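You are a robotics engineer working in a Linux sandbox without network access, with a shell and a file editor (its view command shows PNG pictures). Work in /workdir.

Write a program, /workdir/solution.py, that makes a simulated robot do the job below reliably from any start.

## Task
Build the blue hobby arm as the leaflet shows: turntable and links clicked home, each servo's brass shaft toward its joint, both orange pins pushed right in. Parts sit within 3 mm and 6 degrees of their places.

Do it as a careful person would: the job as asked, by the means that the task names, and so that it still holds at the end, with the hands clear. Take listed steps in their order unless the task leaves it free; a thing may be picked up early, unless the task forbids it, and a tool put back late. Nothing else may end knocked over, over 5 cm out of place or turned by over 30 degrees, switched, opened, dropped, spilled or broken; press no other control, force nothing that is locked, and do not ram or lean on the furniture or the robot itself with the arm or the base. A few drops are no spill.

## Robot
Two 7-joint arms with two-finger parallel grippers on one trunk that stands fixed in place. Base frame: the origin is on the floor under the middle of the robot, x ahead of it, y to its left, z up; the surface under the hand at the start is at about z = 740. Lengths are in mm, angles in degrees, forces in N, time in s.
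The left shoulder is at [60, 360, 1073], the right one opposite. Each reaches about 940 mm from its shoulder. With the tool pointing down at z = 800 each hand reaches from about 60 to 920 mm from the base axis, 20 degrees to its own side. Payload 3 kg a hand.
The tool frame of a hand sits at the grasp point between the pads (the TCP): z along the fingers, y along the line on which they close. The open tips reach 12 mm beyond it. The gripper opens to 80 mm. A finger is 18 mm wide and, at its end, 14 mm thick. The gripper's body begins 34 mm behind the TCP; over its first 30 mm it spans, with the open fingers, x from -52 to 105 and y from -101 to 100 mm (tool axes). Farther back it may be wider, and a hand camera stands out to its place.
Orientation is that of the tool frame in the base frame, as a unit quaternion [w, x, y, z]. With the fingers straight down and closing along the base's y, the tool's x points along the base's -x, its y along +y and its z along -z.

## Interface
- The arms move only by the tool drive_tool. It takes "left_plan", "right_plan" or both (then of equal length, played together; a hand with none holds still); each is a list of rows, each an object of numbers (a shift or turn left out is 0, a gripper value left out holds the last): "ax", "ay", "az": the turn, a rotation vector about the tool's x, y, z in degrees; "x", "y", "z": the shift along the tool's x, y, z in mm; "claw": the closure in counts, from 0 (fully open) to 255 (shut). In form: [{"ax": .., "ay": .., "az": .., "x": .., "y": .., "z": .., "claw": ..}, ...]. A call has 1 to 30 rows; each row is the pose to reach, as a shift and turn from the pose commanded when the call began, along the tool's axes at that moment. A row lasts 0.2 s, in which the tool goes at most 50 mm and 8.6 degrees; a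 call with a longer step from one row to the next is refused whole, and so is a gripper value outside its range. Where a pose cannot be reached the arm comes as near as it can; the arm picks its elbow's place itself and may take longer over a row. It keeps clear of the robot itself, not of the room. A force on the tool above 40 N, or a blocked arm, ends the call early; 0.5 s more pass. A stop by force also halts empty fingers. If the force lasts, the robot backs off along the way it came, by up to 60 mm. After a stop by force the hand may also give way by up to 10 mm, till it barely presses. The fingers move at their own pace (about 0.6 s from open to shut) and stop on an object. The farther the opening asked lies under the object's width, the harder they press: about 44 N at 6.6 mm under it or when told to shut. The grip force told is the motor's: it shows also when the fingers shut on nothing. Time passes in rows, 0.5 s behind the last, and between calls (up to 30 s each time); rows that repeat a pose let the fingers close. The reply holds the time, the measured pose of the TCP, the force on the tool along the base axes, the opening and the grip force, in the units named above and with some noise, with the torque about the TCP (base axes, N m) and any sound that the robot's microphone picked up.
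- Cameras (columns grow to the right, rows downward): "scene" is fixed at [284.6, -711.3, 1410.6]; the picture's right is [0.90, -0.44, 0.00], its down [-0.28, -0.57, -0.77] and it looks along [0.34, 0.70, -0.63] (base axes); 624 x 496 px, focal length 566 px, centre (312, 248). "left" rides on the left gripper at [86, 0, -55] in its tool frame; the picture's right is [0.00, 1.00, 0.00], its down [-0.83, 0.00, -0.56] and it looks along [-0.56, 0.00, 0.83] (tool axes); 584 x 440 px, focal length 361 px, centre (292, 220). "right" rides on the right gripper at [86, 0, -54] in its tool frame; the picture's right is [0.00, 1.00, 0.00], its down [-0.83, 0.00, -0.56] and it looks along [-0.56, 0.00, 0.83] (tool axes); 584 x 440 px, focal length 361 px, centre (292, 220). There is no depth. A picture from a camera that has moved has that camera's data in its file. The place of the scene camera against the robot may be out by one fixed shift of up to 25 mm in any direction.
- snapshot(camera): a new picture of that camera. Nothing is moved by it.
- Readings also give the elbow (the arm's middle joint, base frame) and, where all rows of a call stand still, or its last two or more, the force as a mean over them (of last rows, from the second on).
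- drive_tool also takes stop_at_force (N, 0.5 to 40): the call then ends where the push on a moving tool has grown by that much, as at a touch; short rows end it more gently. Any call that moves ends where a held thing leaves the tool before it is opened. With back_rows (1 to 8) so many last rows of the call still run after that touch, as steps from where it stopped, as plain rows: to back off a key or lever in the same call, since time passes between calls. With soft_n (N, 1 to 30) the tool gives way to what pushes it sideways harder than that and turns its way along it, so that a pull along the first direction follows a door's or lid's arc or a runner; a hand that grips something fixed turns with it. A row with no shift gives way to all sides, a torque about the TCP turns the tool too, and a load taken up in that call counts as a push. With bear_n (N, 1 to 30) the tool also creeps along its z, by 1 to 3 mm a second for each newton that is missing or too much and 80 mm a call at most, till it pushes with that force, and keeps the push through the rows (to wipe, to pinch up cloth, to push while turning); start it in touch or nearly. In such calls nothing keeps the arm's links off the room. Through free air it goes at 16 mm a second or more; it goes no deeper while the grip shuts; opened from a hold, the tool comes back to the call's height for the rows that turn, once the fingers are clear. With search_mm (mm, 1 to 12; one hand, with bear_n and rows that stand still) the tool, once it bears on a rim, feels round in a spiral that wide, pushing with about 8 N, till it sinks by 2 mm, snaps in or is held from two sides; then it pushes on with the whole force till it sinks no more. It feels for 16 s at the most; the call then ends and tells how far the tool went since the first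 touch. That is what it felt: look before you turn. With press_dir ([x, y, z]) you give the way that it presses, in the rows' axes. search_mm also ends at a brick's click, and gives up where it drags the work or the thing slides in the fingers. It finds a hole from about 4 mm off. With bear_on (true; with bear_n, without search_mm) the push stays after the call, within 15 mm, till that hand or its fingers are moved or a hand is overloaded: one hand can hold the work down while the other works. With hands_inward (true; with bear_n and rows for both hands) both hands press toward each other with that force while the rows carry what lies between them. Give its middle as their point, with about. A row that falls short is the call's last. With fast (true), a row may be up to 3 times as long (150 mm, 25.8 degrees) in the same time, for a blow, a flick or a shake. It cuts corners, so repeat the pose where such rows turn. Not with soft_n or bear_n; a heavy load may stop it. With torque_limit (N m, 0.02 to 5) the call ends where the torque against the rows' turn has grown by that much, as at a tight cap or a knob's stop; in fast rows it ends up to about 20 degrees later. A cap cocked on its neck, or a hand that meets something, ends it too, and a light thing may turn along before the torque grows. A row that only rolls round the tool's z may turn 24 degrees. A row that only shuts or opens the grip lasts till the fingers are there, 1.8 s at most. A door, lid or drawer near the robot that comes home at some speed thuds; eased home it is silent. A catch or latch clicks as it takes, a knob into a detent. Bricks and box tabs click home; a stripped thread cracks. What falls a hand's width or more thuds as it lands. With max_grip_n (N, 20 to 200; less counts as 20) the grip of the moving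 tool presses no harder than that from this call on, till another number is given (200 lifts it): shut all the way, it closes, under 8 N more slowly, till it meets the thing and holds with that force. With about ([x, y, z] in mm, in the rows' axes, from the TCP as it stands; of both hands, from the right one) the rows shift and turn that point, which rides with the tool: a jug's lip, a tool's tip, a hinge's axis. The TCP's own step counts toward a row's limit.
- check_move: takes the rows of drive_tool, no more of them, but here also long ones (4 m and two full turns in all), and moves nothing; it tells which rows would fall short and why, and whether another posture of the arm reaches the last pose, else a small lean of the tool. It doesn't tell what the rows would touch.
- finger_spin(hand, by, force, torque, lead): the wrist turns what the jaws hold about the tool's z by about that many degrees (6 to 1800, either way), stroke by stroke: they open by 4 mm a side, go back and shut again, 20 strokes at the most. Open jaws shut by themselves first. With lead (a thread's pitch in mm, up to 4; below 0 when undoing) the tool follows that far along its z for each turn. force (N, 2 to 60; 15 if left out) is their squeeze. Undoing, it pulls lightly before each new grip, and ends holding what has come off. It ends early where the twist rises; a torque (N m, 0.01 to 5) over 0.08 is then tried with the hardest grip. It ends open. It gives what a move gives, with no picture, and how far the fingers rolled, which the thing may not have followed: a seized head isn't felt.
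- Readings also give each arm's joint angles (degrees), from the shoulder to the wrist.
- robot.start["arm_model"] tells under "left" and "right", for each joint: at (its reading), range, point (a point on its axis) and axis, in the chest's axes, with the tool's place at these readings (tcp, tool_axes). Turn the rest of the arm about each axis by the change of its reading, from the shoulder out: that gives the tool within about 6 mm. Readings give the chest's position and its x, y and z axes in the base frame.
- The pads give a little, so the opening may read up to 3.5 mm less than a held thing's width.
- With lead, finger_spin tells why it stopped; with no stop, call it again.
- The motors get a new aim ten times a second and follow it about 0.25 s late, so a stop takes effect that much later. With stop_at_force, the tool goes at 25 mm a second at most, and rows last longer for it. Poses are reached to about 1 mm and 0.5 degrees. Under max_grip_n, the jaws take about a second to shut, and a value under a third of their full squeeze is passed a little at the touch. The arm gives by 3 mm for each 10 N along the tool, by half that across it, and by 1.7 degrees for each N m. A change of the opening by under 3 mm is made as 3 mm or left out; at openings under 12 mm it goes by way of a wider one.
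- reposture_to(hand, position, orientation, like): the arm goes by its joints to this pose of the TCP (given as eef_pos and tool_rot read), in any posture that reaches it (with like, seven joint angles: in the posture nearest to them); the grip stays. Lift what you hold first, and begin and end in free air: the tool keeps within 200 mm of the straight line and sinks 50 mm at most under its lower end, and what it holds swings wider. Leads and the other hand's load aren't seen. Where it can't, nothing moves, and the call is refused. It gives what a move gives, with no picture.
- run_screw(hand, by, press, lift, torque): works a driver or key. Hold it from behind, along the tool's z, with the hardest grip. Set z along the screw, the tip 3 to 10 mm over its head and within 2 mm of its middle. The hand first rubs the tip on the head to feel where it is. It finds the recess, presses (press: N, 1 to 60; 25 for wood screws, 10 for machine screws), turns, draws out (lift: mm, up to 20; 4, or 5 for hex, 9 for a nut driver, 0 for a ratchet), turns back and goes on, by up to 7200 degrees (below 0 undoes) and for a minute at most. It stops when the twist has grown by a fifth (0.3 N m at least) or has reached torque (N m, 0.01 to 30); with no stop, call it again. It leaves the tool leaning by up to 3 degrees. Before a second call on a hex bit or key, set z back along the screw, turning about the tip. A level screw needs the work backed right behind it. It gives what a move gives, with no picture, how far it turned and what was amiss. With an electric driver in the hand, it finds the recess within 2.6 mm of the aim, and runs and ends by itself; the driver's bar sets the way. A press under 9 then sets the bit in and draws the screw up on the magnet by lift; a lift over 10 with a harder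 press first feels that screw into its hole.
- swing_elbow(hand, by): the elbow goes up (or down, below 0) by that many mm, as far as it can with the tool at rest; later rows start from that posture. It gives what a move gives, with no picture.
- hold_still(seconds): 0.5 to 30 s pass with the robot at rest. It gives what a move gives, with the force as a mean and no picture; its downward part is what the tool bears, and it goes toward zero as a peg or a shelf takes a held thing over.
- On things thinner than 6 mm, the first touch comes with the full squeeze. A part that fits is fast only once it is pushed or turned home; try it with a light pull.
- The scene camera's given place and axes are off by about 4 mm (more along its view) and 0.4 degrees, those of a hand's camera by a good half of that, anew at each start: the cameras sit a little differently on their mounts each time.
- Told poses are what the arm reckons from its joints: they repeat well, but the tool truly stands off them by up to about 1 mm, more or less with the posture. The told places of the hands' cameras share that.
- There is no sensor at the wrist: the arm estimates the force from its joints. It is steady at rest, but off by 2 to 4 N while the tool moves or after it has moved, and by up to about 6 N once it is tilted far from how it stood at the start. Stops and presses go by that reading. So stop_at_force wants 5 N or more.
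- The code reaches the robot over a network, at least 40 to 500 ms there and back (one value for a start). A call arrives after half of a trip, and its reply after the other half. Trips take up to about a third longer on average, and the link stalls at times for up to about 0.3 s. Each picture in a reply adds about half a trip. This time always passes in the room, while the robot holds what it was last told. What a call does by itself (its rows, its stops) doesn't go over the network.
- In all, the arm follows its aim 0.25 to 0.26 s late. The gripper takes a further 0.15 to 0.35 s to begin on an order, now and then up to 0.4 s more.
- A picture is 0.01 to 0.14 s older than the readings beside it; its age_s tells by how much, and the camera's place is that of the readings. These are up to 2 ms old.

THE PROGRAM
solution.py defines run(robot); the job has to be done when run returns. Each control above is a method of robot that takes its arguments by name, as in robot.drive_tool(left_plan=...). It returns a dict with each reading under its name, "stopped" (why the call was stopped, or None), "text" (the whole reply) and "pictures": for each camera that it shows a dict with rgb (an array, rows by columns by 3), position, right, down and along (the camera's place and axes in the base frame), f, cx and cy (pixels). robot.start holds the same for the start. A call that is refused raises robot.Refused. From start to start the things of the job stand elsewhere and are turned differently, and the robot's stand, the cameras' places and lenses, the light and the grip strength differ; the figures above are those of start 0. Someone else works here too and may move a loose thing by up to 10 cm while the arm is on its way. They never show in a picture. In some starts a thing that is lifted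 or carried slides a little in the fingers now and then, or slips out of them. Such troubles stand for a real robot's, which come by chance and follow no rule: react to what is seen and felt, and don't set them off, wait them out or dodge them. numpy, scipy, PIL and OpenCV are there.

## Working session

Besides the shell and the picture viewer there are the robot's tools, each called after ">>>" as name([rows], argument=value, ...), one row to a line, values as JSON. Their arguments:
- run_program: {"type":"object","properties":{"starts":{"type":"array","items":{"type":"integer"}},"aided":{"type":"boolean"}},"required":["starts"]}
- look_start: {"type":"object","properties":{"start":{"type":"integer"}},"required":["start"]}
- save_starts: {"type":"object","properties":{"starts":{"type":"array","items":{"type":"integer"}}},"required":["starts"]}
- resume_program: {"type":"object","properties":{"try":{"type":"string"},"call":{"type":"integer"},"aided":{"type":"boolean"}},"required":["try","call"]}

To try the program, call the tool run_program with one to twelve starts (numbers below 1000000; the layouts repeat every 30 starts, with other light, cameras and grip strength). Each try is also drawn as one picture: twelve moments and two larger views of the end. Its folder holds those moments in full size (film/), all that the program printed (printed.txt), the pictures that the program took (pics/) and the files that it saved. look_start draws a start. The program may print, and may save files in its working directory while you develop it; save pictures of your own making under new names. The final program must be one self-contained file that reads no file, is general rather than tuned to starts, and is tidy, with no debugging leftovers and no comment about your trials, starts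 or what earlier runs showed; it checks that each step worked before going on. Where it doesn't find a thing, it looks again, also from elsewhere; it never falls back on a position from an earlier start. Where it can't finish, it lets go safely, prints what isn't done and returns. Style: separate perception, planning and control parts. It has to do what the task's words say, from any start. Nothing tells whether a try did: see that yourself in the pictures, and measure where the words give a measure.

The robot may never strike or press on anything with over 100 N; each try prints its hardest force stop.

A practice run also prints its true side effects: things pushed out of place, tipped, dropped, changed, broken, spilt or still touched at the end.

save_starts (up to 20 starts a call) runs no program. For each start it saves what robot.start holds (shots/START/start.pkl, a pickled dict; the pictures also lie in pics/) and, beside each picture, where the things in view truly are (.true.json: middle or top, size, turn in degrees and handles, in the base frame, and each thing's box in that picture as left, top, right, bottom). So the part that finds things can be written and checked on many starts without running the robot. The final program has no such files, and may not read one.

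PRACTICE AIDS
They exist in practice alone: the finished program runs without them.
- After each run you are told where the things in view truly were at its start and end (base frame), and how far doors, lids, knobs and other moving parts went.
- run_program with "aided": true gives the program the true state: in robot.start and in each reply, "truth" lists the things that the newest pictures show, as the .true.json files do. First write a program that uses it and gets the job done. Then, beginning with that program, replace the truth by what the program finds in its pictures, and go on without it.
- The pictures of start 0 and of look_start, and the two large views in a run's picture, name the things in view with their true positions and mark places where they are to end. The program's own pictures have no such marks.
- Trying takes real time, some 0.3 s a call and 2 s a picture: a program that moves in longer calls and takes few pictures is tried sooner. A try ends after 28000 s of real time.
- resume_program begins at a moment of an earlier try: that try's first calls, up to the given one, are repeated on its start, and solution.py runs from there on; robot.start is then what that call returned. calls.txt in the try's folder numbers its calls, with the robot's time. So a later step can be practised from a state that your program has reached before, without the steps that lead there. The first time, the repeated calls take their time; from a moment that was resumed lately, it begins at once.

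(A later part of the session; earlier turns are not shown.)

```bash
cd /workdir && cat src/ff_scene.py src/f_search.py
```

```text
def spreads(millimetres, degrees):
    return np.array([millimetres] * 3 + [math.radians(degrees)] * 3)


ARM_WOBBLE, NO_WOBBLE = spreads(0.8, 0.25), spreads(0.08, 0.04)


def find_base(views):
    """The base, with its screws across the robot's line of sight, or None."""
    field = Field(views, [BLUE], [], (300, -500, TABLE), np.array([1000, 400, TABLE + 30]), 2.5)
    guesses = [shift(guess[:3, 3]) @ turn(Z, -90) for guess in field.candidates(BASE, True)]
    matches = [Match(BASE, guess, views, [], reach=5, wobble=spreads(2, 0.4)) for guess in guesses]
    best = max(matches, key=lambda match: match.merit, default=None)
    return Thing(BASE, best.pose) if best and best.is_sound else None


def misplacement(step, seat, where):
    """How far a part stands out of its seat, how far it is off to the side, and by what angle it is turned."""
    kind = step.kind
    local = inverse(seat) @ where @ kind.symmetries
    local = local[angle_between(local, np.eye(4)).argmin()]
    offset = apply(local, kind.shape.centre) - kind.shape.centre
    angle = angle_between(local, np.eye(4)) if len(kind.symmetries) == 1 else np.degrees(np.arccos(min(local[2, 2], 1)))
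    return -offset @ step.way, np.linalg.norm(np.cross(offset, step.way)), angle


class Scene:
    """What is known of the table: the things on it, which of them are built in, and the clutter."""

    EXPECTED = (LEAFLET, LEAFLET, TURNTABLE, LINK_STAND, FINGER_STAND, UPPER_ARM, FOREARM, PALM, FINGER, FINGER,
                LARGE_SERVO, SMALL_SERVO, RING, MOTOR, PIN, PIN)

    def __init__(self, base, views):
        self.base, self.things, self.built, self.clutter = base, [base], [base], None
        self.good = 0.78 * evidence(calibrate(base, views))[0]

    def bodies(self, *without):
        return [thing.body for thing in self.things if thing not in without]

    def loose(self, kind=None):
        return [thing for thing in self.things
                if thing not in self.built and thing.kind.sites and kind in (None, thing.kind)]

    def part(self, kind):
        return next(thing for thing in self.built if thing.kind is kind)

    def parent(self, step):
        return self.part(step.parent)

    def seat(self, step):
        return self.parent(step).pose @ step.seat

    def missing(self):
        kinds = list(self.EXPECTED)
        for thing in self.things[1:]:
            kinds.remove(thing.kind)
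        return kinds

    def search(self, kind, views, area=None):
        """Adds a thing of the kind that the views show in the area, if there is one, and returns it."""
        middle = self.base.centre[:2]
        whole = middle + (((100, -950), (420, 350)) if kind is LEAFLET else ((-400, -480), (300, 290)))
        low, high = whole if area is None else np.clip(area, *whole)
        match = locate(kind, views, self.bodies(), low, high, self.good)
        if match:
            self.things.append(Thing(kind, match.pose))
            if self.clutter:
                self.clutter.explain(self.things[-1].body)
        return match and self.things[-1]

    def map_clutter(self, views):
        middle = self.base.centre[:2]
        self.clutter = Clutter(views, self.bodies(), middle - (420, 720), middle + (320, 300))

    def review(self, thing, views):
        """Corrects the pose of a loose thing, which may also be the other way round, from close
        views. Returns the match, or None if they do not show it there."""
        kind, bodies = thing.kind, self.bodies(thing)
        twins = kind.half_turns if kind in (LARGE_SERVO, SMALL_SERVO) else []
        guesses = [thing.pose @ twin for twin in [np.eye(4), *twins]]
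        best = max((Match(kind, guess, views, bodies, slack=spreads(1.2, 2), wobble=ARM_WOBBLE) for guess in guesses),
                   key=lambda match: match.merit)
        if not best.is_sound:
            return None
        thing.pose = best.pose
        return best

    def anchor(self, parent, views, bodies):
        """Corrects the views' cameras by where they show a built part."""
        slack = spreads(0.02, 0.02) if parent is self.base else spreads(0.6, 0.7)
        match = Match(parent.kind, parent.pose, views, self.bodies(parent) + bodies, slack=slack, wobble=ARM_WOBBLE)
        parent.pose = match.pose
        for view in views:
            view.correct(match.pose @ inverse(match.as_seen(view)))
        return match

    def in_jaws(self, load, views, wobble):
        """Corrects where the load sits in the hand of the first view, also if it has slid. Returns the match."""
        kind, tool = load.kind, views[0].tool
        axes, lever = tool[:3, :3], apply(tool, load.centre) - tool[:3, 3]
        rates = np.block([[axes, np.cross(axes.T, lever).T], [np.zeros((3, 3)), axes]])
        slack = rates @ np.diag([2, 0.5, 2, *np.radians([1, 4, 1])]) ** 2 @ rates.T
        slides = [np.eye(4)] + [shift(x, 0, z) @ turn(Y, angle) for angle in (0, -10, 10, -22, 22)
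                                for x, z in [(0, 0), *circle(6, 6)]][1:]
        best = None
        for slide in slides:
            match = Match(kind, tool @ slide @ load.pose, views, self.bodies(), slack=slack, wobble=wobble)
            best = match if best is None or match.merit > best.merit else best
            if best.support > self.good or not best.lines:
                break
        if best.is_sound:
            load.pose = inverse(tool) @ best.as_seen(views[0])
        return best

    def standing_out(self, step, part, views):
        """Corrects the pose of a part that was put in. Returns how far it stands out of its seat, or None if the
        views do not show it in it."""
        self.anchor(self.parent(step), views, [])
        seat = self.seat(step)
        guesses = [shift((seat - part.pose)[:3, 3] * share) @ part.pose for share in (0, 1)]
        match = max((Match(part.kind, guess, views, self.bodies(part), slack=spreads(2, 3), wobble=NO_WOBBLE)
                     for guess in guesses), key=lambda match: match.merit)
        if not match.is_sound:
            return None
        part.pose = match.pose
        out, aside, angle = misplacement(step, seat, part.pose)
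        return out if aside < 2.5 and angle < (5 if out < 1 else 9) else None


class Template:
    """Points that a kind of thing fills, and points just beside it that it leaves empty."""

    def __init__(self, kind):
        points, normals, colours = kind.skin
        shape, known = kind.shape, ~np.isin(colours, (BRASS, OTHER))
        order = np.flatnonzero(known)[np.argsort(np.linalg.norm(points[known] - kind.mass_centre, axis=1))]
        chosen = order[spread(points[order], 110)]
        self.filled, self.normals = points[chosen] - 0.6 * normals[chosen], normals[chosen]
        self.mirrors = colours[chosen] == METAL
        self.gap = 3 + shape.radius / 20
        rims = shape.creases[0][spread(shape.creases[0], 140)]
        around = rims[:, None] + 1.4 * self.gap * sphere(60)
        room = np.minimum(shape.depths(around.reshape(-1, 3)).min(1).reshape(len(rims), -1), self.gap)
        outward = rims + 1.4 * self.gap * unit(np.maximum(room - 0.6 * self.gap, 0) @ sphere(60))
        self.empty = outward[shape.depth(outward) > 0.7 * self.gap][:70]
        self.colours = sorted({shown for colour in set(colours[known]) if np.mean(colours == colour) > 0.03
                               for shown in SHOWN_AS[colour]})

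    def weights(self, poses):
        """Shiny metal shows its own colour only where it faces up."""
        weights = np.where(self.mirrors & (poses[..., 2, :3] @ self.normals.T < 0.6), 0.01, 1)
        return weights / weights.sum(-1, keepdims=True)


class LeafletTemplate(Template):
    """A leaflet shows best by its foot and its sides, against the bare table."""

    def __init__(self, kind):
        super().__init__(kind)
        foot, sides = np.linspace(-200, 200, 25), [(side, z) for side in (-1, 1) for z in (10, 40, 70, 100, 130)]
        filled = np.array([(-170, 36, 70)] + [(x, 8, 8) for x in foot] + [(x, 36, 70) for x in foot[::2]]
                          + [(side * 202, z / 2 + 2, z) for side, z in sides])
        empty = np.array([(x, -10, 0) for x in foot] + [(side * 222, z / 2, z - 10) for side, z in sides])
        self.filled, self.empty = filled[spread(filled, 48)], empty[spread(empty, 35)]
        self.normals, self.mirrors = np.zeros((48, 3)), np.zeros(48, bool)


@lru_cache(None)
def template_of(kind):
    return LeafletTemplate(kind) if kind is LEAFLET else Template(kind)


class Field:
    """How strongly some views deny, from 0 to 1, that an unknown thing of some colours fills a place."""

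    def __init__(self, views, colours, bodies, low, high, cell):
        self.low, self.cell = np.array(low, float), cell
        counts = np.ceil((high - self.low) / cell).astype(int) + 1
        sums = np.zeros((*counts[::-1], 2), np.uint16)
        for view in views:
            own = np.isin(view.colours, colours)
            distance = cv2.distanceTransform((~own).astype(np.uint8), cv2.DIST_L2, 3) * view.scale
            weight = np.where(own | (view.colours == WOOD), 100, 50) * (view.clear & (view.scale > 0))
            weight[own & widened(view.silhouette(bodies), 2)] = 0
            votes = np.dstack([np.minimum(distance / (2.4 * cell), 1) * weight, weight]).astype(np.uint16)
            for level, layer in enumerate(sums):
                corner = self.low + level * cell * Z
                if corner[2] < view.eye[2] - 30:
                    layer += view.on_level(votes, corner, cell, counts[:2])
        doubt = np.float32(6 * min(len(views), 12))
        self.values = (sums[..., 0] + doubt / 2) / (sums[..., 1] + doubt)
        self.open = np.ones(self.values.shape[1:], np.uint8)
        for shape, where in bodies:
            self.fill(shape, where)

    def fill(self, shape, where):
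        """No other thing can be where a known one is."""
        cells = (apply(where, shape.corners) - self.low)[:, ::-1] / self.cell
        window = tuple(slice(*np.clip([math.ceil(low), math.ceil(high)], 0, count))
                       for low, high, count in zip(cells.min(0), cells.max(0), self.values.shape))
        points = self.low + self.cell * np.moveaxis(np.mgrid[window][::-1], 0, -1)
        self.values[window][shape.gap(apply(inverse(where), points), 0) < -1] = 1

    def rule_out(self, centre, radius):
        cv2.circle(self.open, np.rint((centre - self.low)[:2] / self.cell).astype(int), round(radius / self.cell), 0, -1)

    def read(self, points):
        cells = np.moveaxis((points - self.low) / self.cell, -1, 0)[::-1]
        return ndimage.map_coordinates(self.values, cells, order=1, mode="nearest")

    @staticmethod
    def misfit(filled, weights, empty):
        return (filled * weights).sum(-1) + np.maximum(0.45 - empty, 0).mean(-1)

    def cost(self, template, poses):
        filled = apply(poses, template.filled)
        sunk = np.maximum(TABLE - filled[..., 2].min(-1), 0) / 20
        return sunk + self.misfit(self.read(filled), template.weights(poses), self.read(apply(poses, template.empty)))

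    def seeds(self, level):
        """The cells of a level that stand out most as filled."""
        layer = self.values[level]
        standing_out = (cv2.blur(layer, (15, 15)) - 2 * layer)[::2, ::2]
        rows, columns = np.nonzero((layer < 0.35)[::2, ::2] * self.open[::2, ::2])
        best = np.argsort(-standing_out[rows, columns])[:1200]
        return 2 * (rows[best] * layer.shape[1] + columns[best])

    def sweep(self, kind, leanings):
        """Poses on the table in these leanings and in all turns, each at its best place, and their costs."""
        template, (levels, rows, columns) = template_of(kind), self.values.shape
        count = max(16, round(math.pi * kind.shape.radius / (1.3 * self.cell)))
        yaws = np.arange(count) * 360 / count
        turns = np.array([turn(Z, yaw) for yaw in (yaws[np.abs(yaws - 270) < 40] if kind is LEAFLET else yaws)])
        found, costs, seeds = [], [], lru_cache(None)(self.seeds)
        for leaning in leanings:
            weights = template.weights(leaning)
            order = np.argsort(-weights, kind="stable")[:36]
            points, weights = np.vstack([template.filled[order], template.empty[:24]]), weights[order]
            anchor = apply(leaning, points[0])
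            starts = seeds(min(max(round(anchor[2] / self.cell), 0), levels - 1))
            for turned in turns @ shift(*-anchor[:2], 0) @ leaning if len(starts) else ():
                cells = np.rint(apply(turned, points) / self.cell).astype(int)
                offsets = (np.clip(cells[:, 2], 0, levels - 1) * rows + cells[:, 1]) * columns + cells[:, 0]
                first = self.values.take(starts[:, None] + offsets[:10], mode="clip").sum(1)
                likely = starts[np.argsort(first)[:max(len(starts) // 4, 60)]]
                values = self.values.take(likely[:, None] + offsets, mode="clip")
                cost = self.misfit(values[:, :36], weights / weights.sum(), values[:, 36:])
                row, column = divmod(likely[cost.argmin()], columns)
                found.append(shift(self.low + self.cell * np.array([column, row, 0])) @ turned)
                costs.append(cost.min())
        return np.array(found).reshape(-1, 4, 4), np.array(costs)

    def settle(self, kind, poses, level):
        """Lets poses slide and turn, on the level or freely, to where they cost least."""
        template, everyone = template_of(kind), np.arange(len(poses))
        axes = np.diag([1, 1, 1] + [1.4 / kind.shape.radius] * 3)[[0, 1, 5] if level else range(6)]
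        for size in np.geomspace(1.6 * self.cell, 0.2 * self.cell, 10):
            steps = size * np.vstack([np.zeros(6), axes, -axes])
            centres = apply(poses, kind.shape.centre)
            tries = nudged(poses[:, None], steps, centres[:, None])
            costs = self.cost(template, tries)
            gains = np.maximum(costs[:, :1] - costs, 0)
            joint = nudged(poses, gains / (gains.max(1, keepdims=True) + 1e-9) @ steps, centres)
            tries = np.concatenate([tries, joint[:, None]], 1)
            costs = np.column_stack([costs, self.cost(template, joint)])
            poses = tries[everyone, costs.argmin(1)]
        return poses, costs.min(1)

    def candidates(self, kind, resting):
        """The likeliest poses of a thing that rests on the table or on a plate, or else that leans on something."""
        leanings = kind.leanings if not resting else kind.rests if kind.upright else np.vstack(
            [kind.rests, shift(0, 0, 5) @ kind.rests])
        poses, costs = distinct(kind, *self.sweep(kind, leanings), 40, 2 * self.cell)
        if len(poses):
            poses, costs = distinct(kind, *self.settle(kind, poses, resting), 10 if resting else 20, 2.5 * self.cell)
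        return poses[costs < costs.min(initial=1) + 0.12]


def distinct(kind, poses, costs, count, apart):
    """The cheapest poses that lie so far apart, and their costs."""
    order, kept = np.argsort(costs)[:40 * count], []
    while len(order) and len(kept) < count:
        kept.append(order[0])
        order = order[kind.apart(poses[order[0]], poses[order]) > apart]
    return poses[kept], costs[kept]


class Match:
    """A pose of a thing, refined in some views, and how well it explains them."""

    def __init__(self, kind, guess, views, bodies, **how):
        self.kind = kind
        self.pose, self.sightings = refine(kind, guess, views, bodies, **how)
        self.support, self.lines = evidence(self.sightings)
        self.likeness = likeness(kind, self.pose, views, bodies)
        self.merit = (self.support - 0.3) * (self.likeness + 0.2) * math.sqrt(self.lines)

    def fits(self, view):
        """Whether one of the views, by itself, does not deny the match."""
        support, lines = evidence([sighting for sighting in self.sightings if sighting.view is view])
        return lines < 25 or support > 0.4

    def as_seen(self, view):
        """The pose at which one of the views, with its own small error, shows the thing."""
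        wobble = next((sighting.wobble for sighting in self.sightings if sighting.view is view), np.zeros(6))
        return nudged(self.pose, wobble, apply(self.pose, self.kind.shape.centre))

    @property
    def is_sound(self):
        return self.support > 0.45 and self.likeness > 0.35


def is_possible(kind, where, bodies):
    """Whether a thing there would be on or near the table, and not inside another."""
    points = apply(where, kind.skin[0])
    deepest = min([shape.gap(apply(inverse(place), points), 0).min() for shape, place in bodies], default=0)
    return TABLE - 3.5 < points[:, 2].min() < TABLE + 45 and deepest > -3.5


def best_views(views, point, count):
    """So many of the views that show a point: near ones, from different sides."""
    views = [view for view in views for pixel in [view.project(point[None])[0]]
             if view.covers(pixel, 8)[0] and view.at(view.clear, pixel)[0]]
    ways = np.array([view.eye - point for view in views]).reshape(-1, 3)
    worth, chosen = np.linalg.norm(ways, axis=1) ** -0.5, []
    while len(chosen) < min(count, len(views)):
        chosen.append(worth.argmax())
        worth = worth * np.minimum(1.2 * np.linalg.norm(unit(ways) - unit(ways[chosen[-1]]), axis=1) + 0.05, 1)
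        worth[chosen] = -1
    return [views[i] for i in chosen]


def locate(kind, views, bodies, low, high, good):
    """The pose in an area of the table at which a thing best explains what the known bodies do not, or None.
    The search ends early when the thing's lines have a good support."""
    cell = max(2.5, kind.shape.radius / 40)
    height = min(kind.shape.high[2], 140) if kind.upright else 2 * kind.shape.radius + 10
    field = Field(views, template_of(kind).colours, bodies, (*low, TABLE), np.array([*high, TABLE + height]), cell)
    matches, reach = [], 2 + kind.shape.radius / 40
    for resting in (True, True, True) if kind.upright else (True, False) * 3:
        guesses = field.candidates(kind, resting)
        if not len(guesses):
            continue
        rough = [refine(kind, guess, best_views(views, apply(guess, kind.mass_centre), 5), bodies, reach=reach,
                        shares=(1, 0.5, 0.2)) for guess in guesses]
        rough = [(where, (0.3 - support) * math.sqrt(lines)) for where, seen in rough
                 for support, lines in [evidence(seen)] if is_possible(kind, where, bodies)]
        for where in distinct(kind, *map(np.array, zip(*rough)), 3, 2)[0] if rough else ():
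            match = Match(kind, where, views, bodies, reach=reach)
            if match.is_sound and is_possible(kind, match.pose, bodies):
                matches.append(match)
        if matches and max(matches, key=lambda match: match.merit).support > good:
            break
        if kind.upright or not resting:
            field.rule_out(apply(guesses[0], template_of(kind).filled[0]), 0.7 * kind.shape.radius + 10)
    return max(matches, key=lambda match: match.merit, default=None)


class Clutter:
    """Whatever else stands on an area of the table, as the distance from it of each cell of a grid."""

    CELL, HEIGHT = 3.0, 190

    def __init__(self, views, bodies, low, high):
        self.low = np.array([*low, TABLE], np.float32)
        field = Field(views, range(1, 10), bodies, self.low, np.array([*high, TABLE + 120]), self.CELL)
        self.heights = np.logical_and.accumulate(field.values[2:] < 0.22).sum(0).astype(np.uint8)
        known = self.footprint(bodies)
        heights = cv2.morphologyEx(self.heights * ~widened(known, 2), cv2.MORPH_OPEN, np.ones((3, 3), np.uint8))
        patches = ndimage.label(heights > 1)[0]
        beyond_edges = np.isin(patches, [0, *patches[:, 0], *patches[-1]])
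        self.heights = np.where(beyond_edges, 0, heights + 2)
        self.distance = self.distances()
        bare = ndimage.binary_closing((field.values[0] > 0.5) | widened(known, 6), iterations=3)
        self.bare = ndimage.distance_transform_edt(bare) * self.CELL

    def footprint(self, bodies):
        mask = np.zeros(self.heights.shape, np.uint8)
        for corners in (apply(where, solid.corners) for shape, where in bodies for solid in shape.solids):
            cells = np.rint((corners - self.low)[:, :2] / self.CELL).astype(np.int32)
            cv2.fillConvexPoly(mask, cv2.convexHull(cells), 1)
        return mask

    def distances(self):
        empty = np.arange(round(self.HEIGHT / self.CELL))[:, None, None] >= self.heights
        distance = np.full(empty.shape, np.inf) if empty.all() else ndimage.distance_transform_edt(empty)
        return ((distance - 0.5) * self.CELL).astype(np.float32).T

    def explain(self, body):
        """Takes out what has turned out to be a known thing."""
        covered = widened(self.footprint([body]), 4) & (self.heights > 0)
        if covered.any():
            self.heights[covered] = 0
            self.distance = self.distances()

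    def bare_spots(self, spacing):
        """Places on the table, and how far the bare table reaches round each."""
        stride = round(spacing / self.CELL)
        rows, columns = np.mgrid[:len(self.bare):stride, :self.bare.shape[1]:stride].reshape(2, -1)
        return self.low + self.CELL * np.column_stack([columns, rows, 0 * rows]), self.bare[rows, columns]

    def gap(self, points):
        cells = np.rint((points - self.low) / self.CELL)
        inside = np.clip(cells, 0, np.array(self.distance.shape, np.float32) - 1)
        beyond = np.abs(cells - inside).max(-1) * self.CELL
        return np.hypot(self.distance[tuple(np.moveaxis(inside.astype(np.int32), -1, 0))] + 1.5, beyond) - 1.5
```

```bash
cd /workdir && cat dev/hooks.py dev/mk.sh dev/lg2.sh dev/lg.sh dev/ed.py; ls runs | tail -8; df -h /workdir | tail -1
```

```text
# ---------------------------------------------------------------- dev hooks
import pickle, time, os, traceback, builtins
from PIL import Image
KINDS = {k.name: k for k in list(globals().values()) if isinstance(k, Kind)}
LOG = open('log.txt', 'w'); CALLS = [0]; T0 = time.time(); SHORT = []; NPIC = [0]; BUILDER = [None]
np.set_printoptions(precision=2, suppress=True, linewidth=200)
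def log(*a): builtins.print(f'[{CALLS[0]} {time.time()-T0:.0f}s]', *a, file=LOG, flush=True)
def print(*a): log('PRINT', *a); SHORT.append(f'{CALLS[0]}:' + ' '.join(map(str, a)).replace('Trying again: ', '')); troubles()
NTROUBLE = [0]; MAX_TROUBLES = 99
def troubles():
    NTROUBLE[0] += 1
    if NTROUBLE[0] >= MAX_TROUBLES: raise KeyboardInterrupt
def tilt(T): return round(math.degrees(math.acos(np.clip(-T[2, 2], -1, 1))))
def wrap(cls, name, after=None, before=None):
    f = getattr(cls, name)
    def g(self, *a, **k):
        if before: before(self, *a, **k)
        r = f(self, *a, **k)
        if after: after(self, r, *a, **k)
        return r
    setattr(cls, name, g)
def _call(self, r, control, **k):
    CALLS[0] += 1
    if control == 'snapshot': return
    h = k.get('hand') or ('left' if 'left_plan' in k else 'right')
    extra = [l for l in r['text'].split('\n') if not l.startswith(('time_s', 'left', 'right', 'chest'))]
    if control == 'drive_tool' or extra or r['stopped']:
        log('   ', control[:5], h[0], {a: b for a, b in k.items() if a in ('stop_at_force', 'bear_n', 'search_mm')}, r[h + '_eef_pos'], 'F', r[h + '_ft_force'], 'w', r[h + '_grip_width'], '|'.join(extra).replace('the force on the tool changed by as much as was asked','TOUCH').replace('the commanded pose is now the measured one','')[:260])
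wrap(Machine, 'call', _call)
def overlay(name, views, items, bodies):
    ims = []
    for v in views:
        im = cv2.resize((255 * (v.rgb / 255.) ** 0.8).astype(np.uint8), None, fx=1.5, fy=1.5, interpolation=cv2.INTER_CUBIC)
        for (kind, where), col in zip(items, ((255, 0, 0), (0, 255, 0), (255, 255, 0))):
            p, _ = v.lines(kind.shape, where, bodies + [(k.shape, w) for k, w in items if w is not where])
            for u, w in ((v.project(apply(where, p))[0] + .5) * 1.5 - .5): cv2.circle(im, (round(u), round(w)), 0, col, -1)
        ims.append(im[::-1, ::-1])
    if ims: Image.fromarray(np.hstack(ims)).save(f'o{CALLS[0]:03d}_{name}.jpg', quality=88)
def mtext(m): return 'None' if m is None else f'sup {m.support:.2f} {[round(float(s.support()),2) for s in m.sightings]} like {m.likeness:.2f} n {m.lines} wob {[np.abs(s.wobble[:3]).max().round(1).item() for s in m.sightings]}'
def delta(a, b, c): return (step_between(a, b, c) * [1, 1, 1, 57.3, 57.3, 57.3]).round(1).tolist()
OLD = {}
def _review(self, m, thing, views):
    log('review', thing.kind.name, mtext(m), delta(OLD['p'], thing.pose, thing.centre)); overlay('review', views, [(thing.kind, thing.pose)], self.bodies(thing))
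wrap(Scene, 'review', _review, lambda self, thing, views: OLD.update(p=thing.pose))
wrap(Scene, 'anchor', lambda self, m, parent, views, bodies: (log('anchor', parent.kind.name, mtext(m), delta(OLD['p'], parent.pose, parent.centre)), OLD.update(parent=parent)), lambda self, parent, *a: OLD.update(p=parent.pose))
def _jaws(self, m, load, views, wobble):
    log('in_jaws', mtext(m), delta(OLD['p'], load.pose, np.zeros(3))); par = OLD.get('parent') or self.base
    overlay('jaws', views, [(load.kind, m.pose), (par.kind, par.pose)], self.bodies(par))
wrap(Scene, 'in_jaws', _jaws, lambda self, load, *a: OLD.update(p=load.pose))
wrap(Scene, 'search', lambda self, t, kind, *a: log('search', kind.name, t and ((t.centre - self.base.centre).round(), t.pose[2, :3])))
_mis = misplacement
def misplacement(step, seat, where):
    r = _mis(step, seat, where); log('misplacement out/aside/angle', np.array(r)); return r
def _measure(self, out, step, part, views):
    par = self.parent(step); overlay('measure', views, [(part.kind, part.pose), (par.kind, par.pose)], self.bodies(par, part))
    if out is None: log('NOT SEEN IN SEAT')
wrap(Scene, 'standing_out', _measure)
def acc(a): return f'{a.arm.hand} grip {a.grip.tool[:3,3].round()} w{a.grip.width}{" ROUGH"*a.grip.is_rough} tilt {tilt(a.tool)} open {a.opening} cost {a.cost:.1f}+{a.extra:.1f} at {a.tool[:3,3].round(1)}'
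wrap(Handler, 'grasp', None, lambda self, thing, pick, views: log('GRASP', thing.kind.name, acc(pick)))
wrap(Fitter, 'fit', None, lambda self, step, f: log('FIT', step.kind.name, acc(f)))
wrap(Builder, 'line_up', lambda self, g, *a: log('goal', (shift(self.machine.rigs[self.holder].offset) @ g)[:3, 3].round(1)))
wrap(Builder, 'press', None, lambda self, step, part, f: log('PRESS', step.kind.name))
wrap(Builder, 'click_again', None, lambda self: (log('CLICK AGAIN'), SHORT.append('RECLICK')))
wrap(Builder, 'poke', lambda self, t, hand, *a: log('poke', hand, None if t is None else (tilt(t), t[:3, 3].round(1))))
wrap(Handler, 'lay_down', None, lambda self: (log('LAY DOWN'), SHORT.append('lay ' + self.load.kind.name)))
wrap(Handler, 'hand_over', None, lambda self, h: (log('HANDOVER', acc(h.taker), h.where[:3, 3].round()), SHORT.append('handover')))
def state(b):
    sc = b.scene
    return dict(start={k: v for k, v in b.machine.robot.start.items() if k not in ('truth',)}, rigs={h: r.__dict__ for h, r in b.machine.rigs.items()},
                things=[(t.kind.name, t.pose) for t in sc.things], built=[sc.things.index(t) for t in sc.built], good=sc.good, readings={k: v for k, v in b.machine.readings.items() if k not in ('pictures', 'truth')},
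                load=b.load and (b.holder, b.load.kind.name, b.load.pose, b.grip.width, b.grip.is_rough), in_the_way=[sc.things.index(t) for t in b.in_the_way if t in sc.things], last_seen={k.name: v for k, v in b.last_seen.items()})
def checkpoint(b, *a, **k):
    st = state(b); st['start'] = OLD.setdefault('start', {k: v for k, v in st['start'].items() if k != 'pictures'}); st['clutter'] = OLD['clutter']
    pickle.dump(st, open(f'cp{CALLS[0]:03d}.pkl', 'wb')); log('CHECKPOINT')
def _survey(self, views):
    c = dict(self.scene.clutter.__dict__); c['distance'] = np.minimum(c['distance'], 1e4).astype(np.float16)
    pickle.dump(c, open('clutter.pkl', 'wb')); OLD['clutter'] = os.path.abspath('clutter.pkl'); checkpoint(self)
    log('base', self.scene.base.pose[:3, 3], 'good', self.scene.good, 'missing', [k.name for k in self.scene.missing()], 'views', len(views))
    if SAVE_VIEWS: pickle.dump([(v.rgb, v.focal, v.centre, v.told_tool, v.opening, [h for h in HANDS if self.machine.rigs[h] is v.rig][0]) for v in views], open('views.pkl', 'wb'))
wrap(Observer, 'survey', _survey)
wrap(Builder, 'advance', None, checkpoint)
wrap(Builder, 'crowded', lambda self, r: log('crowded', [t.kind.name for t in r]))
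def restore(b, path):
    import glob
    st = pickle.load(open(path, 'rb')); sc = b.scene = Scene.__new__(Scene); b.unseen = None
    sc.things = [Thing(KINDS[n], p) for n, p in st['things']]; sc.base = sc.things[0]; sc.built = [sc.things[i] for i in st['built']]; sc.good = st['good']
    cl = st['clutter'] if os.path.exists(st['clutter']) else os.path.join(os.path.dirname(path), 'clutter.pkl')
    sc.clutter = Clutter.__new__(Clutter); sc.clutter.__dict__ = pickle.load(open(cl, 'rb')); sc.clutter.distance = sc.clutter.distance.astype(np.float32)
    OLD['clutter'], OLD['start'] = os.path.abspath(cl), st['start']
    for h in HANDS: b.machine.rigs[h].__dict__ = st['rigs'][h]
    if st['load']: b.take(st['load'][0], KINDS[st['load'][1]], Grip(inverse(st['load'][2]), st['load'][3], 0, *st['load'][4:]))
    b.in_the_way = [sc.things[i] for i in st.get('in_the_way', [])]
    b.last_seen = {KINDS[n]: v for n, v in st['last_seen'].items()}
    return st
_run = run
def run(robot):
    try:
        if RESUME:
            st = pickle.load(open(RESUME, 'rb')); CALLS[0] = int(os.path.basename(RESUME)[2:-4])
            b = Builder.__new__(Builder); now = dict(robot.start)
            class R:
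                start = {**st['start'], **now, 'arm_model': st['start']['arm_model'], 'chest position': st['start']['chest position'],
                         'pictures': {h: dict(right=X, down=Y, along=Z, position=X) for h in HANDS}}
                def __getattr__(self, n): return getattr(robot, n)
            Builder.__init__(b, R()); restore(b, RESUME)
            EXPERIMENT(b) if EXPERIMENT else (b.assemble(), b.withdraw())
        elif ONLY_SURVEY: Builder(robot).survey()
        else: _run(robot)
    except KeyboardInterrupt: pass
    except Exception:
        log(traceback.format_exc()); SHORT.append(traceback.format_exc()[-200:])
    builtins.print(f'{CALLS[0]} calls {time.time()-T0:.0f}s;', '; '.join(SHORT)[-900:])
RESUME = EXPERIMENT = None; ONLY_SURVEY = SAVE_VIEWS = False
#!/bin/bash
# usage: mk.sh [python lines appended]
cd /workdir; cat src/*.py dev/hooks.py > solution.py; for l in "$@"; do echo "$l" >> solution.py; done; python3 -m py_compile solution.py && wc -l solution.py
#!/bin/bash
# very compact log of a run folder
d=$(ls -d /workdir/runs/$1* | tail -1); echo $d
python3 - "$d/log.txt" <<'PY'
import sys,re
out=[];last=''
for l in open(sys.argv[1]):
    m=re.match(r'\[(\d+) \d+s\]\s*(.*)',l.strip())
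    if not m: out.append(l.strip()); continue
    n,t=m.groups(); t=re.sub(r'\s+',' ',t)
    if t.startswith(('GRASP','HANDOVER','FIT')):
        k=re.match(r'(\w+) (.*?) ?(left|right) grip (\[.*?\]) (w\S+)( ROUGH)? tilt (\d+)',t); out.append(('\n' if k[1]=='GRASP' else '')+f'{n} {k[1][:4]} {k[2]} {k[3][0]}{k[7]}{k[6] or ""}')
    elif t.startswith(('PRINT','LAY','CLICK','NOT SEEN','crowded','base','PRESS')): out.append(f'{n} '+t[:110].replace('PRINT Trying again:','!!') if not t.startswith('PRESS') else 'press')
    elif t.startswith('misplacement'): v=[float(x) for x in t[t.index('[')+1:-1].split()]; out.append('(%.1f %.1f %.1f)'%tuple(v))
    elif t.startswith(('review','in_jaws','anchor')):
        s=re.search(r'sup (\S+)',t)
        if not s or float(s[1])<0.6: out.append(f'{n} '+t[:70])
    elif 'heard' in t or 'stopped' in t:
        f=re.search(r'F (\[.*?\])',t)[1]; out.append(f'{n} '+('STOP' if 'stopped' in t else '')+(t[t.index('heard'):][7:30] if 'heard' in t else '')+f.replace(', ',' '))
    elif t.startswith('poke') and 'None' in t: out.append('nopoke')
    elif t.startswith('search') and (int(n)>70 or 'None' in t): out.append(f'{n} '+t[:90].replace('array',''))
print(' | '.join(out).replace('| \n','\n'))
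PY
#!/bin/bash
# compact log of the latest (or given) run
d=${1:-$(ls -d /workdir/runs/*/ | tail -1)}; [ -d "$d" ] || d=$(ls -d /workdir/runs/${1}_*/ | tail -1)
echo $d; cut -c1-220 $d/log.txt | tr -s ' ' | grep -v "drive . {} .*[0-9] $" | grep -v CHECK | sed -e 's/ [0-9]*s\]/]/' -e "s/{'stop_at_force': \([0-9]*\)}/s\1/" -e 's/misplacement out.aside.angle/mis/' -e 's/-0\.0/0/g; s/0\.0\b/0/g; s/, / /g' | grep -v "] measure [-0-9]"
def sub(path, old, new):
    s=open(path).read(); assert s.count(old)==1, (path, old, s.count(old)); open(path,'w').write(s.replace(old,new))
def between(path, a, b, new):
    s=open(path).read(); i=s.index(a); j=s.index(b,i) if b else len(s); open(path,'w').write(s[:i]+new+s[j:])
027_start25
028_start25
029_start25
030_start25
031_start25
032_start25
033_start2
033_start6
/dev/vda        252G  3.1G   79G   4% /
```

```bash
cd /workdir && cat src/d_view.py src/e_fit.py; ls runs/033_start2 | head -30; cat runs/033_start2/printed.txt | tail -40
```

```text
# ============================================================ PERCEPTION

GAMMA = 2.2


def told_camera(picture):
    """The pose of a picture's camera: x right, y down, z along."""
    axes = np.array([picture["right"], picture["down"], picture["along"]]).T
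    return pose(Rotation.from_matrix(axes).as_matrix(), picture["position"])


def wood_colour(pictures):
    """The table's colour in one camera's pictures."""
    pixels = np.vstack([picture[::4, ::4].reshape(-1, 3) for picture in pictures]).astype(float)
    red, green, blue = pixels.T
    return np.median(pixels[(red > 1.2 * blue) & (red < 1.4 * green) & (red > 60)], 0)


def widened(mask, pixels):
    size = 2 * round(pixels) + 1
    return cv2.dilate(mask.astype(np.uint8), cv2.getStructuringElement(cv2.MORPH_ELLIPSE, (size, size))) > 0


class Rig:
    """What is known of one hand: how its camera sits and shows the table's
    colour, and how far its arm's readings are off."""

    def __init__(self, told_mount):
        self.told_mount, self.mount, self.offset, self.wood = told_mount, told_mount.copy(), np.zeros(3), None

    def true_tool(self, told):
        return shift(-self.offset) @ told


class View:
    """One picture of a hand's camera. The screens are the bodies of the robot and its load that may be in it."""

    def __init__(self, picture, rig, opening, screens=()):
        self.rgb, self.focal, self.rig, self.opening = picture["rgb"], picture["f"], rig, round(opening)
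        self.centre = np.array([picture["cx"], picture["cy"]]) - 0.5
        self.height, self.width = self.rgb.shape[:2]
        self.told_tool, self.screens = told_camera(picture) @ inverse(rig.told_mount), list(screens)
        self.settle()

    def settle(self):
        """Takes over the rig's latest calibration."""
        self.tool = self.rig.true_tool(self.told_tool)
        self.camera = self.tool @ self.rig.mount

    def correct(self, change):
        self.tool, self.camera = change @ self.tool, change @ self.camera

    @property
    def eye(self):
        return self.camera[:3, 3]

    @property
    def jaws(self):
        return jaw_shape(self.opening), self.tool

    @cached_property
    def light(self):
        """The smoothed picture in linear light, where edges lie at their true places."""
        return cv2.GaussianBlur((self.rgb.astype(np.float32) / 255) ** GAMMA, (0, 0), 0.7)

    @cached_property
    def colours(self):
        """The colour class of every pixel, judged against the table's colour."""
        logs = np.log(cv2.GaussianBlur(self.rgb.astype(np.float32), (0, 0), 0.8) + 6) - np.log(self.rig.wood + 6)
        red, blue, level = logs[..., 0] - logs[..., 1], logs[..., 2] - logs[..., 1], logs[..., 1]
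        rules = [(BLUE, (red < -0.38) & (blue > 0.3)), (NAVY, (blue > 0.5) & (red < 0.1)),
                 (ORANGE, (red > 0.2) & (red < 0.9) & (blue < -0.3)), (OTHER, (np.abs(red) > 0.38) | (blue > 0.5)),
                 (BRASS, blue < -0.28), (BLACK, level < -0.85), (WOOD, red - blue > -0.19), (WHITE, level > 0.1)]
        return np.select([rule for _, rule in rules], [colour for colour, _ in rules], GREY).astype(np.uint8)

    @cached_property
    def clear(self):
        """The pixels that the robot does not hide."""
        return ~widened(self.silhouette([self.jaws] + self.screens), 7)

    @cached_property
    def scale(self):
        """The size of every pixel near the table; 0 where its ray does not go down."""
        pixels = np.stack(np.meshgrid(np.arange(self.width), np.arange(self.height)), -1)
        sinking = -self.rays(pixels)[..., 2].astype(np.float32)
        return np.where(sinking > 0.15, (self.eye[2] - TABLE - 10) / self.focal / np.maximum(sinking, 0.15), 0)

    def project(self, points):
        local = (points - self.eye) @ self.camera[:3, :3]
        depth = np.maximum(local[..., 2], 1.0)
        return local[..., :2] / depth[..., None] * self.focal + self.centre, depth

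    def rays(self, pixels):
        flat = (pixels - self.centre) / self.focal
        return np.concatenate([flat, np.ones(flat.shape[:-1] + (1,))], -1) @ self.camera[:3, :3].T

    def covers(self, pixels, border=0):
        return ((pixels[..., 0] >= border) & (pixels[..., 0] <= self.width - 1 - border)
                & (pixels[..., 1] >= border) & (pixels[..., 1] <= self.height - 1 - border))

    def at(self, image, pixels):
        columns, rows = np.clip(np.rint(pixels), 0, (self.width - 1, self.height - 1)).astype(int).T
        return image[rows, columns]

    def on_level(self, image, corner, cell, counts):
        """An image as it falls on a level grid with its first cell at the corner."""
        lens = np.array([[self.focal, 0, self.centre[0]], [0, self.focal, self.centre[1]], Z])
        mapping = lens @ self.camera[:3, :3].T @ np.array([cell * X, cell * Y, corner - self.eye]).T
        return cv2.warpPerspective(image, mapping, tuple(counts), flags=cv2.INTER_NEAREST | cv2.WARP_INVERSE_MAP)

    def silhouette(self, bodies):
        mask = np.zeros((self.height, self.width), np.uint8)
        for shape, where in bodies:
            into_camera = inverse(self.camera) @ where
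            for solid in shape.solids:
                corners = apply(into_camera, solid.corners)
                front, behind = corners[corners[:, 2] >= 10], corners[corners[:, 2] < 10]
                if len(front) and len(behind):
                    way = behind - front[:, None]
                    cuts = front[:, None] + way * (10 - front[:, None, 2:]) / way[..., 2:]
                    front = np.vstack([front, cuts.reshape(-1, 3)])
                if len(front):
                    pixels = front[:, :2] / front[:, 2:] * self.focal + self.centre
                    cv2.fillConvexPoly(mask, cv2.convexHull(np.rint(pixels * 4).astype(np.int32)), 1, shift=2)
        return mask > 0

    def shows(self, shape, where, points, bodies):
        """Which points on a shape (in its frame) are in the picture and hidden by nothing."""
        world = apply(where, points)
        seen = self.covers(self.project(world)[0], 3)
        for body, place, shrink in ([(shape, where, 0.15), (*self.jaws, -1.2)]
                                    + [(*screen, -1.5) for screen in self.screens] + [(*b, 0.1) for b in bodies]):
            eye, local = apply(inverse(place), self.eye), apply(inverse(place), world[seen])
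            way = unit(local - eye)
            near = np.linalg.norm(np.cross(body.centre - eye, way), axis=1) < body.radius + 2
            if near.any():
                seen[np.flatnonzero(seen)[near]] = body.hits(eye, local[near], shrink)[0] > 1
        return seen

    def lines(self, shape, where, bodies):
        """Points and tangents (in the shape's frame) of the lines that it shows in this picture."""
        eye = apply(inverse(where), self.eye)
        stride = max(1, round(1.8 * np.linalg.norm(eye - shape.centre) / self.focal))
        points, tangents = [np.vstack(pair)[::stride] for pair in zip(shape.creases, shape.contours(eye))]
        end_on = np.abs((unit(points - eye) * tangents).sum(1)) > 0.97
        seen = self.shows(shape, where, points, bodies) & ~end_on
        return points[seen], tangents[seen]

    def across(self, points, tangents):
        """Pixels of points on lines, the lines' normals in the picture, and how
        a point's shift in space moves it along that normal (pixels per mm)."""
        pixels, depth = self.project(points)
        along = unit(self.project(points + 0.1 * tangents)[0] - pixels)
        normals = np.stack([-along[:, 1], along[:, 0]], 1)
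        tilt = -(normals * (pixels - self.centre)).sum(1)
        gain = np.column_stack([normals * self.focal, tilt]) / depth[:, None]
        return pixels, normals, gain @ self.camera[:3, :3].T

    def edges_near(self, pixels, normals, reach):
        """Offset along each normal of the likeliest edge, and its contrast per pixel."""
        span = math.ceil(2 * reach) + 2
        steps = np.arange(-span, span + 1) / 2
        along = np.stack([normals[:, 1], -normals[:, 0]], 1)
        line = pixels[:, None] + normals[:, None] * steps[:, None]
        profile = sum(cv2.remap(self.light, (line + side * along[:, None]).astype(np.float32), None,
                                cv2.INTER_LINEAR, borderMode=cv2.BORDER_REPLICATE) for side in (-1.2, 0, 1.2)) / 3
        slope = np.linalg.norm(profile[:, 2:] - profile[:, :-2], axis=2)
        levels = 255 * profile ** (1 / GAMMA)
        contrast = np.linalg.norm(levels[:, 3:-1] - levels[:, 1:-3], axis=2)
        before, here, after = slope[:, :-2], slope[:, 1:-1], slope[:, 2:]
        places = steps[2:-2]
        merit = np.where((here >= before) & (here > after), np.sqrt(contrast) * np.exp(-(places / reach) ** 2), 0)
        rows, best = np.arange(len(pixels)), merit.argmax(1)
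        before, here, after = before[rows, best], here[rows, best], after[rows, best]
        fine = 0.25 * (before - after) / np.minimum(before - 2 * here + after, -1e-9)
        return places[best] + np.clip(fine, -0.5, 0.5), np.where(merit[rows, best] > 0, contrast[rows, best], 0)


# How the pictures show each colour of the kit.
SHOWN_AS = {BLUE: (BLUE,), NAVY: (NAVY, BLACK), BLACK: (BLACK,), ORANGE: (ORANGE,), GREY: (GREY, WHITE, BLACK),
            WHITE: (WHITE, GREY), METAL: (WHITE, GREY), BRASS: (BRASS, ORANGE, WOOD)}
VIEW_WOBBLE = np.array([0.35] * 3 + [math.radians(0.12)] * 3)
FREE = np.array([30.0] * 3 + [0.5] * 3)
ON_TABLE = np.array([30, 30, 0.02, 1e-4, 1e-4, 0.5])


class Sighting:
    """The lines of a thing in one view. The view may be off by a little: its wobble."""

    def __init__(self, view, kind, where, bodies):
        self.view, self.shape, self.wobble = view, kind.shape, np.zeros(6)
        self.points, self.tangents = view.lines(kind.shape, where, bodies)

    def match(self, where, reach):
        """Finds the picture's edges within reach (pixels) of the lines."""
        centre = apply(where, self.shape.centre)
        seen_at = nudged(where, self.wobble, centre)
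        points = apply(seen_at, self.points)
        pixels, normals, gain = self.view.across(points, self.tangents @ seen_at[:3, :3].T)
        self.rates = np.hstack([gain, np.cross(points - centre, gain)])
        self.misses, self.contrast = self.view.edges_near(pixels, normals, reach)
        self.offsets = self.misses + self.rates @ self.wobble
        self.tolerance = np.maximum(0.35 * np.linalg.norm(gain, axis=1), 0.8)

    def equations(self, step, reach, wobble):
        """The robust normal equations for a step of the thing, with the wobble worked out."""
        self.misses = self.offsets - self.rates @ (step + self.wobble)
        weights = np.clip((self.contrast - 2) / 14, 0, 1) / (1 + (self.misses / (0.25 * reach)) ** 2) ** 2
        weighted = self.rates.T * (weights / (0.3 * reach + 0.4) ** 2)
        normal, right = weighted @ self.rates, weighted @ self.offsets
        yielding = np.linalg.inv(normal + np.diag(wobble ** -2))
        self.wobble = yielding @ (right - normal @ step)
        return normal - normal @ yielding @ normal, right - normal @ yielding @ right

    def support(self):
        """The share of the lines that lie on an edge."""
        return np.mean(np.clip((self.contrast - 2) / 4, 0, 1) * np.exp(-(self.misses / self.tolerance) ** 2))


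def sightings(kind, where, views, bodies):
    found = [Sighting(view, kind, where, bodies) for view in views]
    return [sighting for sighting in found if len(sighting.points) >= 12]


def refine(kind, guess, views, bodies, slack=None, reach=3.0, wobble=VIEW_WOBBLE,
           shares=(1, 0.7, 0.5, 0.35, 0.2, 0)):
    """The pose that lays a thing's lines on the pictures' edges, and its sightings.
    The slack is how far the guess may be off (six spreads or their covariance), the reach is in mm."""
    slack = (ON_TABLE if kind.upright else FREE) if slack is None else slack
    stiffness = np.diag(slack ** -2.0) if slack.ndim == 1 else np.linalg.inv(slack)
    where, seen, moved = guess, [], np.inf
    for share in shares:
        centre = apply(where, kind.shape.centre)
        if moved > 1.2:
            seen, moved = sightings(kind, where, views, bodies), 0
        if not seen:
            return guess, []
        reaches = [max(share * reach * s.view.focal / np.linalg.norm(centre - s.view.eye), 1.5) for s in seen]
        for sighting, pixels in zip(seen, reaches):
            sighting.match(where, pixels)
        step, back = np.zeros(6), step_between(where, guess, centre)
        for ease in (3, 1.5, 1):
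            normals, rights = zip(*[s.equations(step, ease * pixels, wobble) for s, pixels in zip(seen, reaches)])
            step = np.linalg.solve(sum(normals) + stiffness, sum(rights) + stiffness @ back)
        where = nudged(where, step, centre)
        moved += np.linalg.norm(step[:3]) + np.linalg.norm(step[3:]) * kind.shape.radius
    return where, seen


def evidence(seen):
    """The share of the lines in some sightings that fits, and their count."""
    counts = [len(sighting.points) for sighting in seen]
    return sum(sighting.support() * count for sighting, count in zip(seen, counts)) / max(sum(counts), 1), sum(counts)


def likeness(kind, where, views, bodies):
    """How much of a thing's visible surface has the right colour in the pictures; small patches count for more."""
    points, normals, colours = kind.patches
    right, seen = np.zeros(len(points)), np.zeros(len(points))
    for view in views:
        facing = (unit(apply(inverse(where), view.eye) - points) * normals).sum(1)
        telling = (facing > 0.2) & ((colours != METAL) | (normals @ where[2, :3] > 0.6))
        telling[telling] = view.shows(kind.shape, where, points[telling], bodies)
        shown = view.at(view.colours, view.project(apply(where, points))[0])
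        fits = sum((colours == colour) & np.isin(shown, SHOWN_AS[colour]) for colour in set(colours))
        right, seen = right + telling * facing * fits, seen + telling * facing
    right, seen = np.bincount(colours, right), np.bincount(colours, seen) + 1e-9
    return float(np.average(right / seen, weights=np.sqrt(seen)))


def calibrate(base, views):
    """Finds how the cameras sit and how far the arms' readings are off, from views of the base."""
    rigs = list(dict.fromkeys(view.rig for view in views))
    rig_slack = np.array([2, 2, 4] + [math.radians(0.25)] * 3 + [0.6] * 3)
    stiffness = np.diag(np.concatenate([ON_TABLE] + [rig_slack] * len(rigs)) ** -2.0)
    for reach in (5, 4, 3, 2.5, 2, 1.5, 1, 0.6, 0):
        seen, maps, reaches = sightings(BASE, base.pose, views, []), [], []
        for sighting in seen:
            view, first = sighting.view, 6 + 9 * rigs.index(sighting.view.rig)
            axes, lever = view.camera[:3, :3], base.centre - view.eye
            rates = np.eye(6, len(stiffness))
            rates[:3, first:first + 9] = np.hstack([-axes, -np.cross(axes.T, lever).T, np.eye(3)])
            rates[3:, first + 3:first + 6] = -axes
            maps.append(rates)
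            reaches.append(max(reach * view.focal / np.linalg.norm(lever), 2))
            sighting.match(base.pose, reaches[-1])
        back = np.concatenate([np.zeros(6)] + [
            [*step_between(inverse(rig.told_mount), inverse(rig.mount), np.zeros(3)), *-rig.offset] for rig in rigs])
        step = np.zeros(len(stiffness))
        for ease in (3, 1.5, 1):
            normal, right = stiffness.copy(), stiffness @ back
            for sighting, rates, pixels in zip(seen, maps, reaches):
                own_normal, own_right = sighting.equations(rates @ step, ease * pixels, VIEW_WOBBLE)
                normal, right = normal + rates.T @ own_normal @ rates, right + rates.T @ own_right
            step = np.linalg.solve(normal, right)
        base.pose = nudged(base.pose, step[:6], base.centre)
        for rig, change in zip(rigs, step[6:].reshape(-1, 9)):
            rig.mount, rig.offset = rig.mount @ nudged(np.eye(4), change[:6], np.zeros(3)), rig.offset + change[6:]
        for view in views:
            view.settle()
    return seen
calls.txt
clutter.pkl
cp055.pkl
cp067.pkl
cp086.pkl
cp095.pkl
cp114.pkl
cp123.pkl
cp169.pkl
cp178.pkl
cp197.pkl
cp206.pkl
cp207.pkl
cp217.pkl
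cp272.pkl
cp288.pkl
cp332.pkl
cp350.pkl
cp357.pkl
cp369.pkl
cp380.pkl
cp442.pkl
cp455.pkl
cp503.pkl
cp514.pkl
cp533.pkl
cp545.pkl
cp570.pkl
cp580.pkl
cp606.pkl
662 calls 882s; handover; 207:the robot refused a move: it found no way there; nothing moved.; handover; lay forearm; handover; 660:The arm is built.
```

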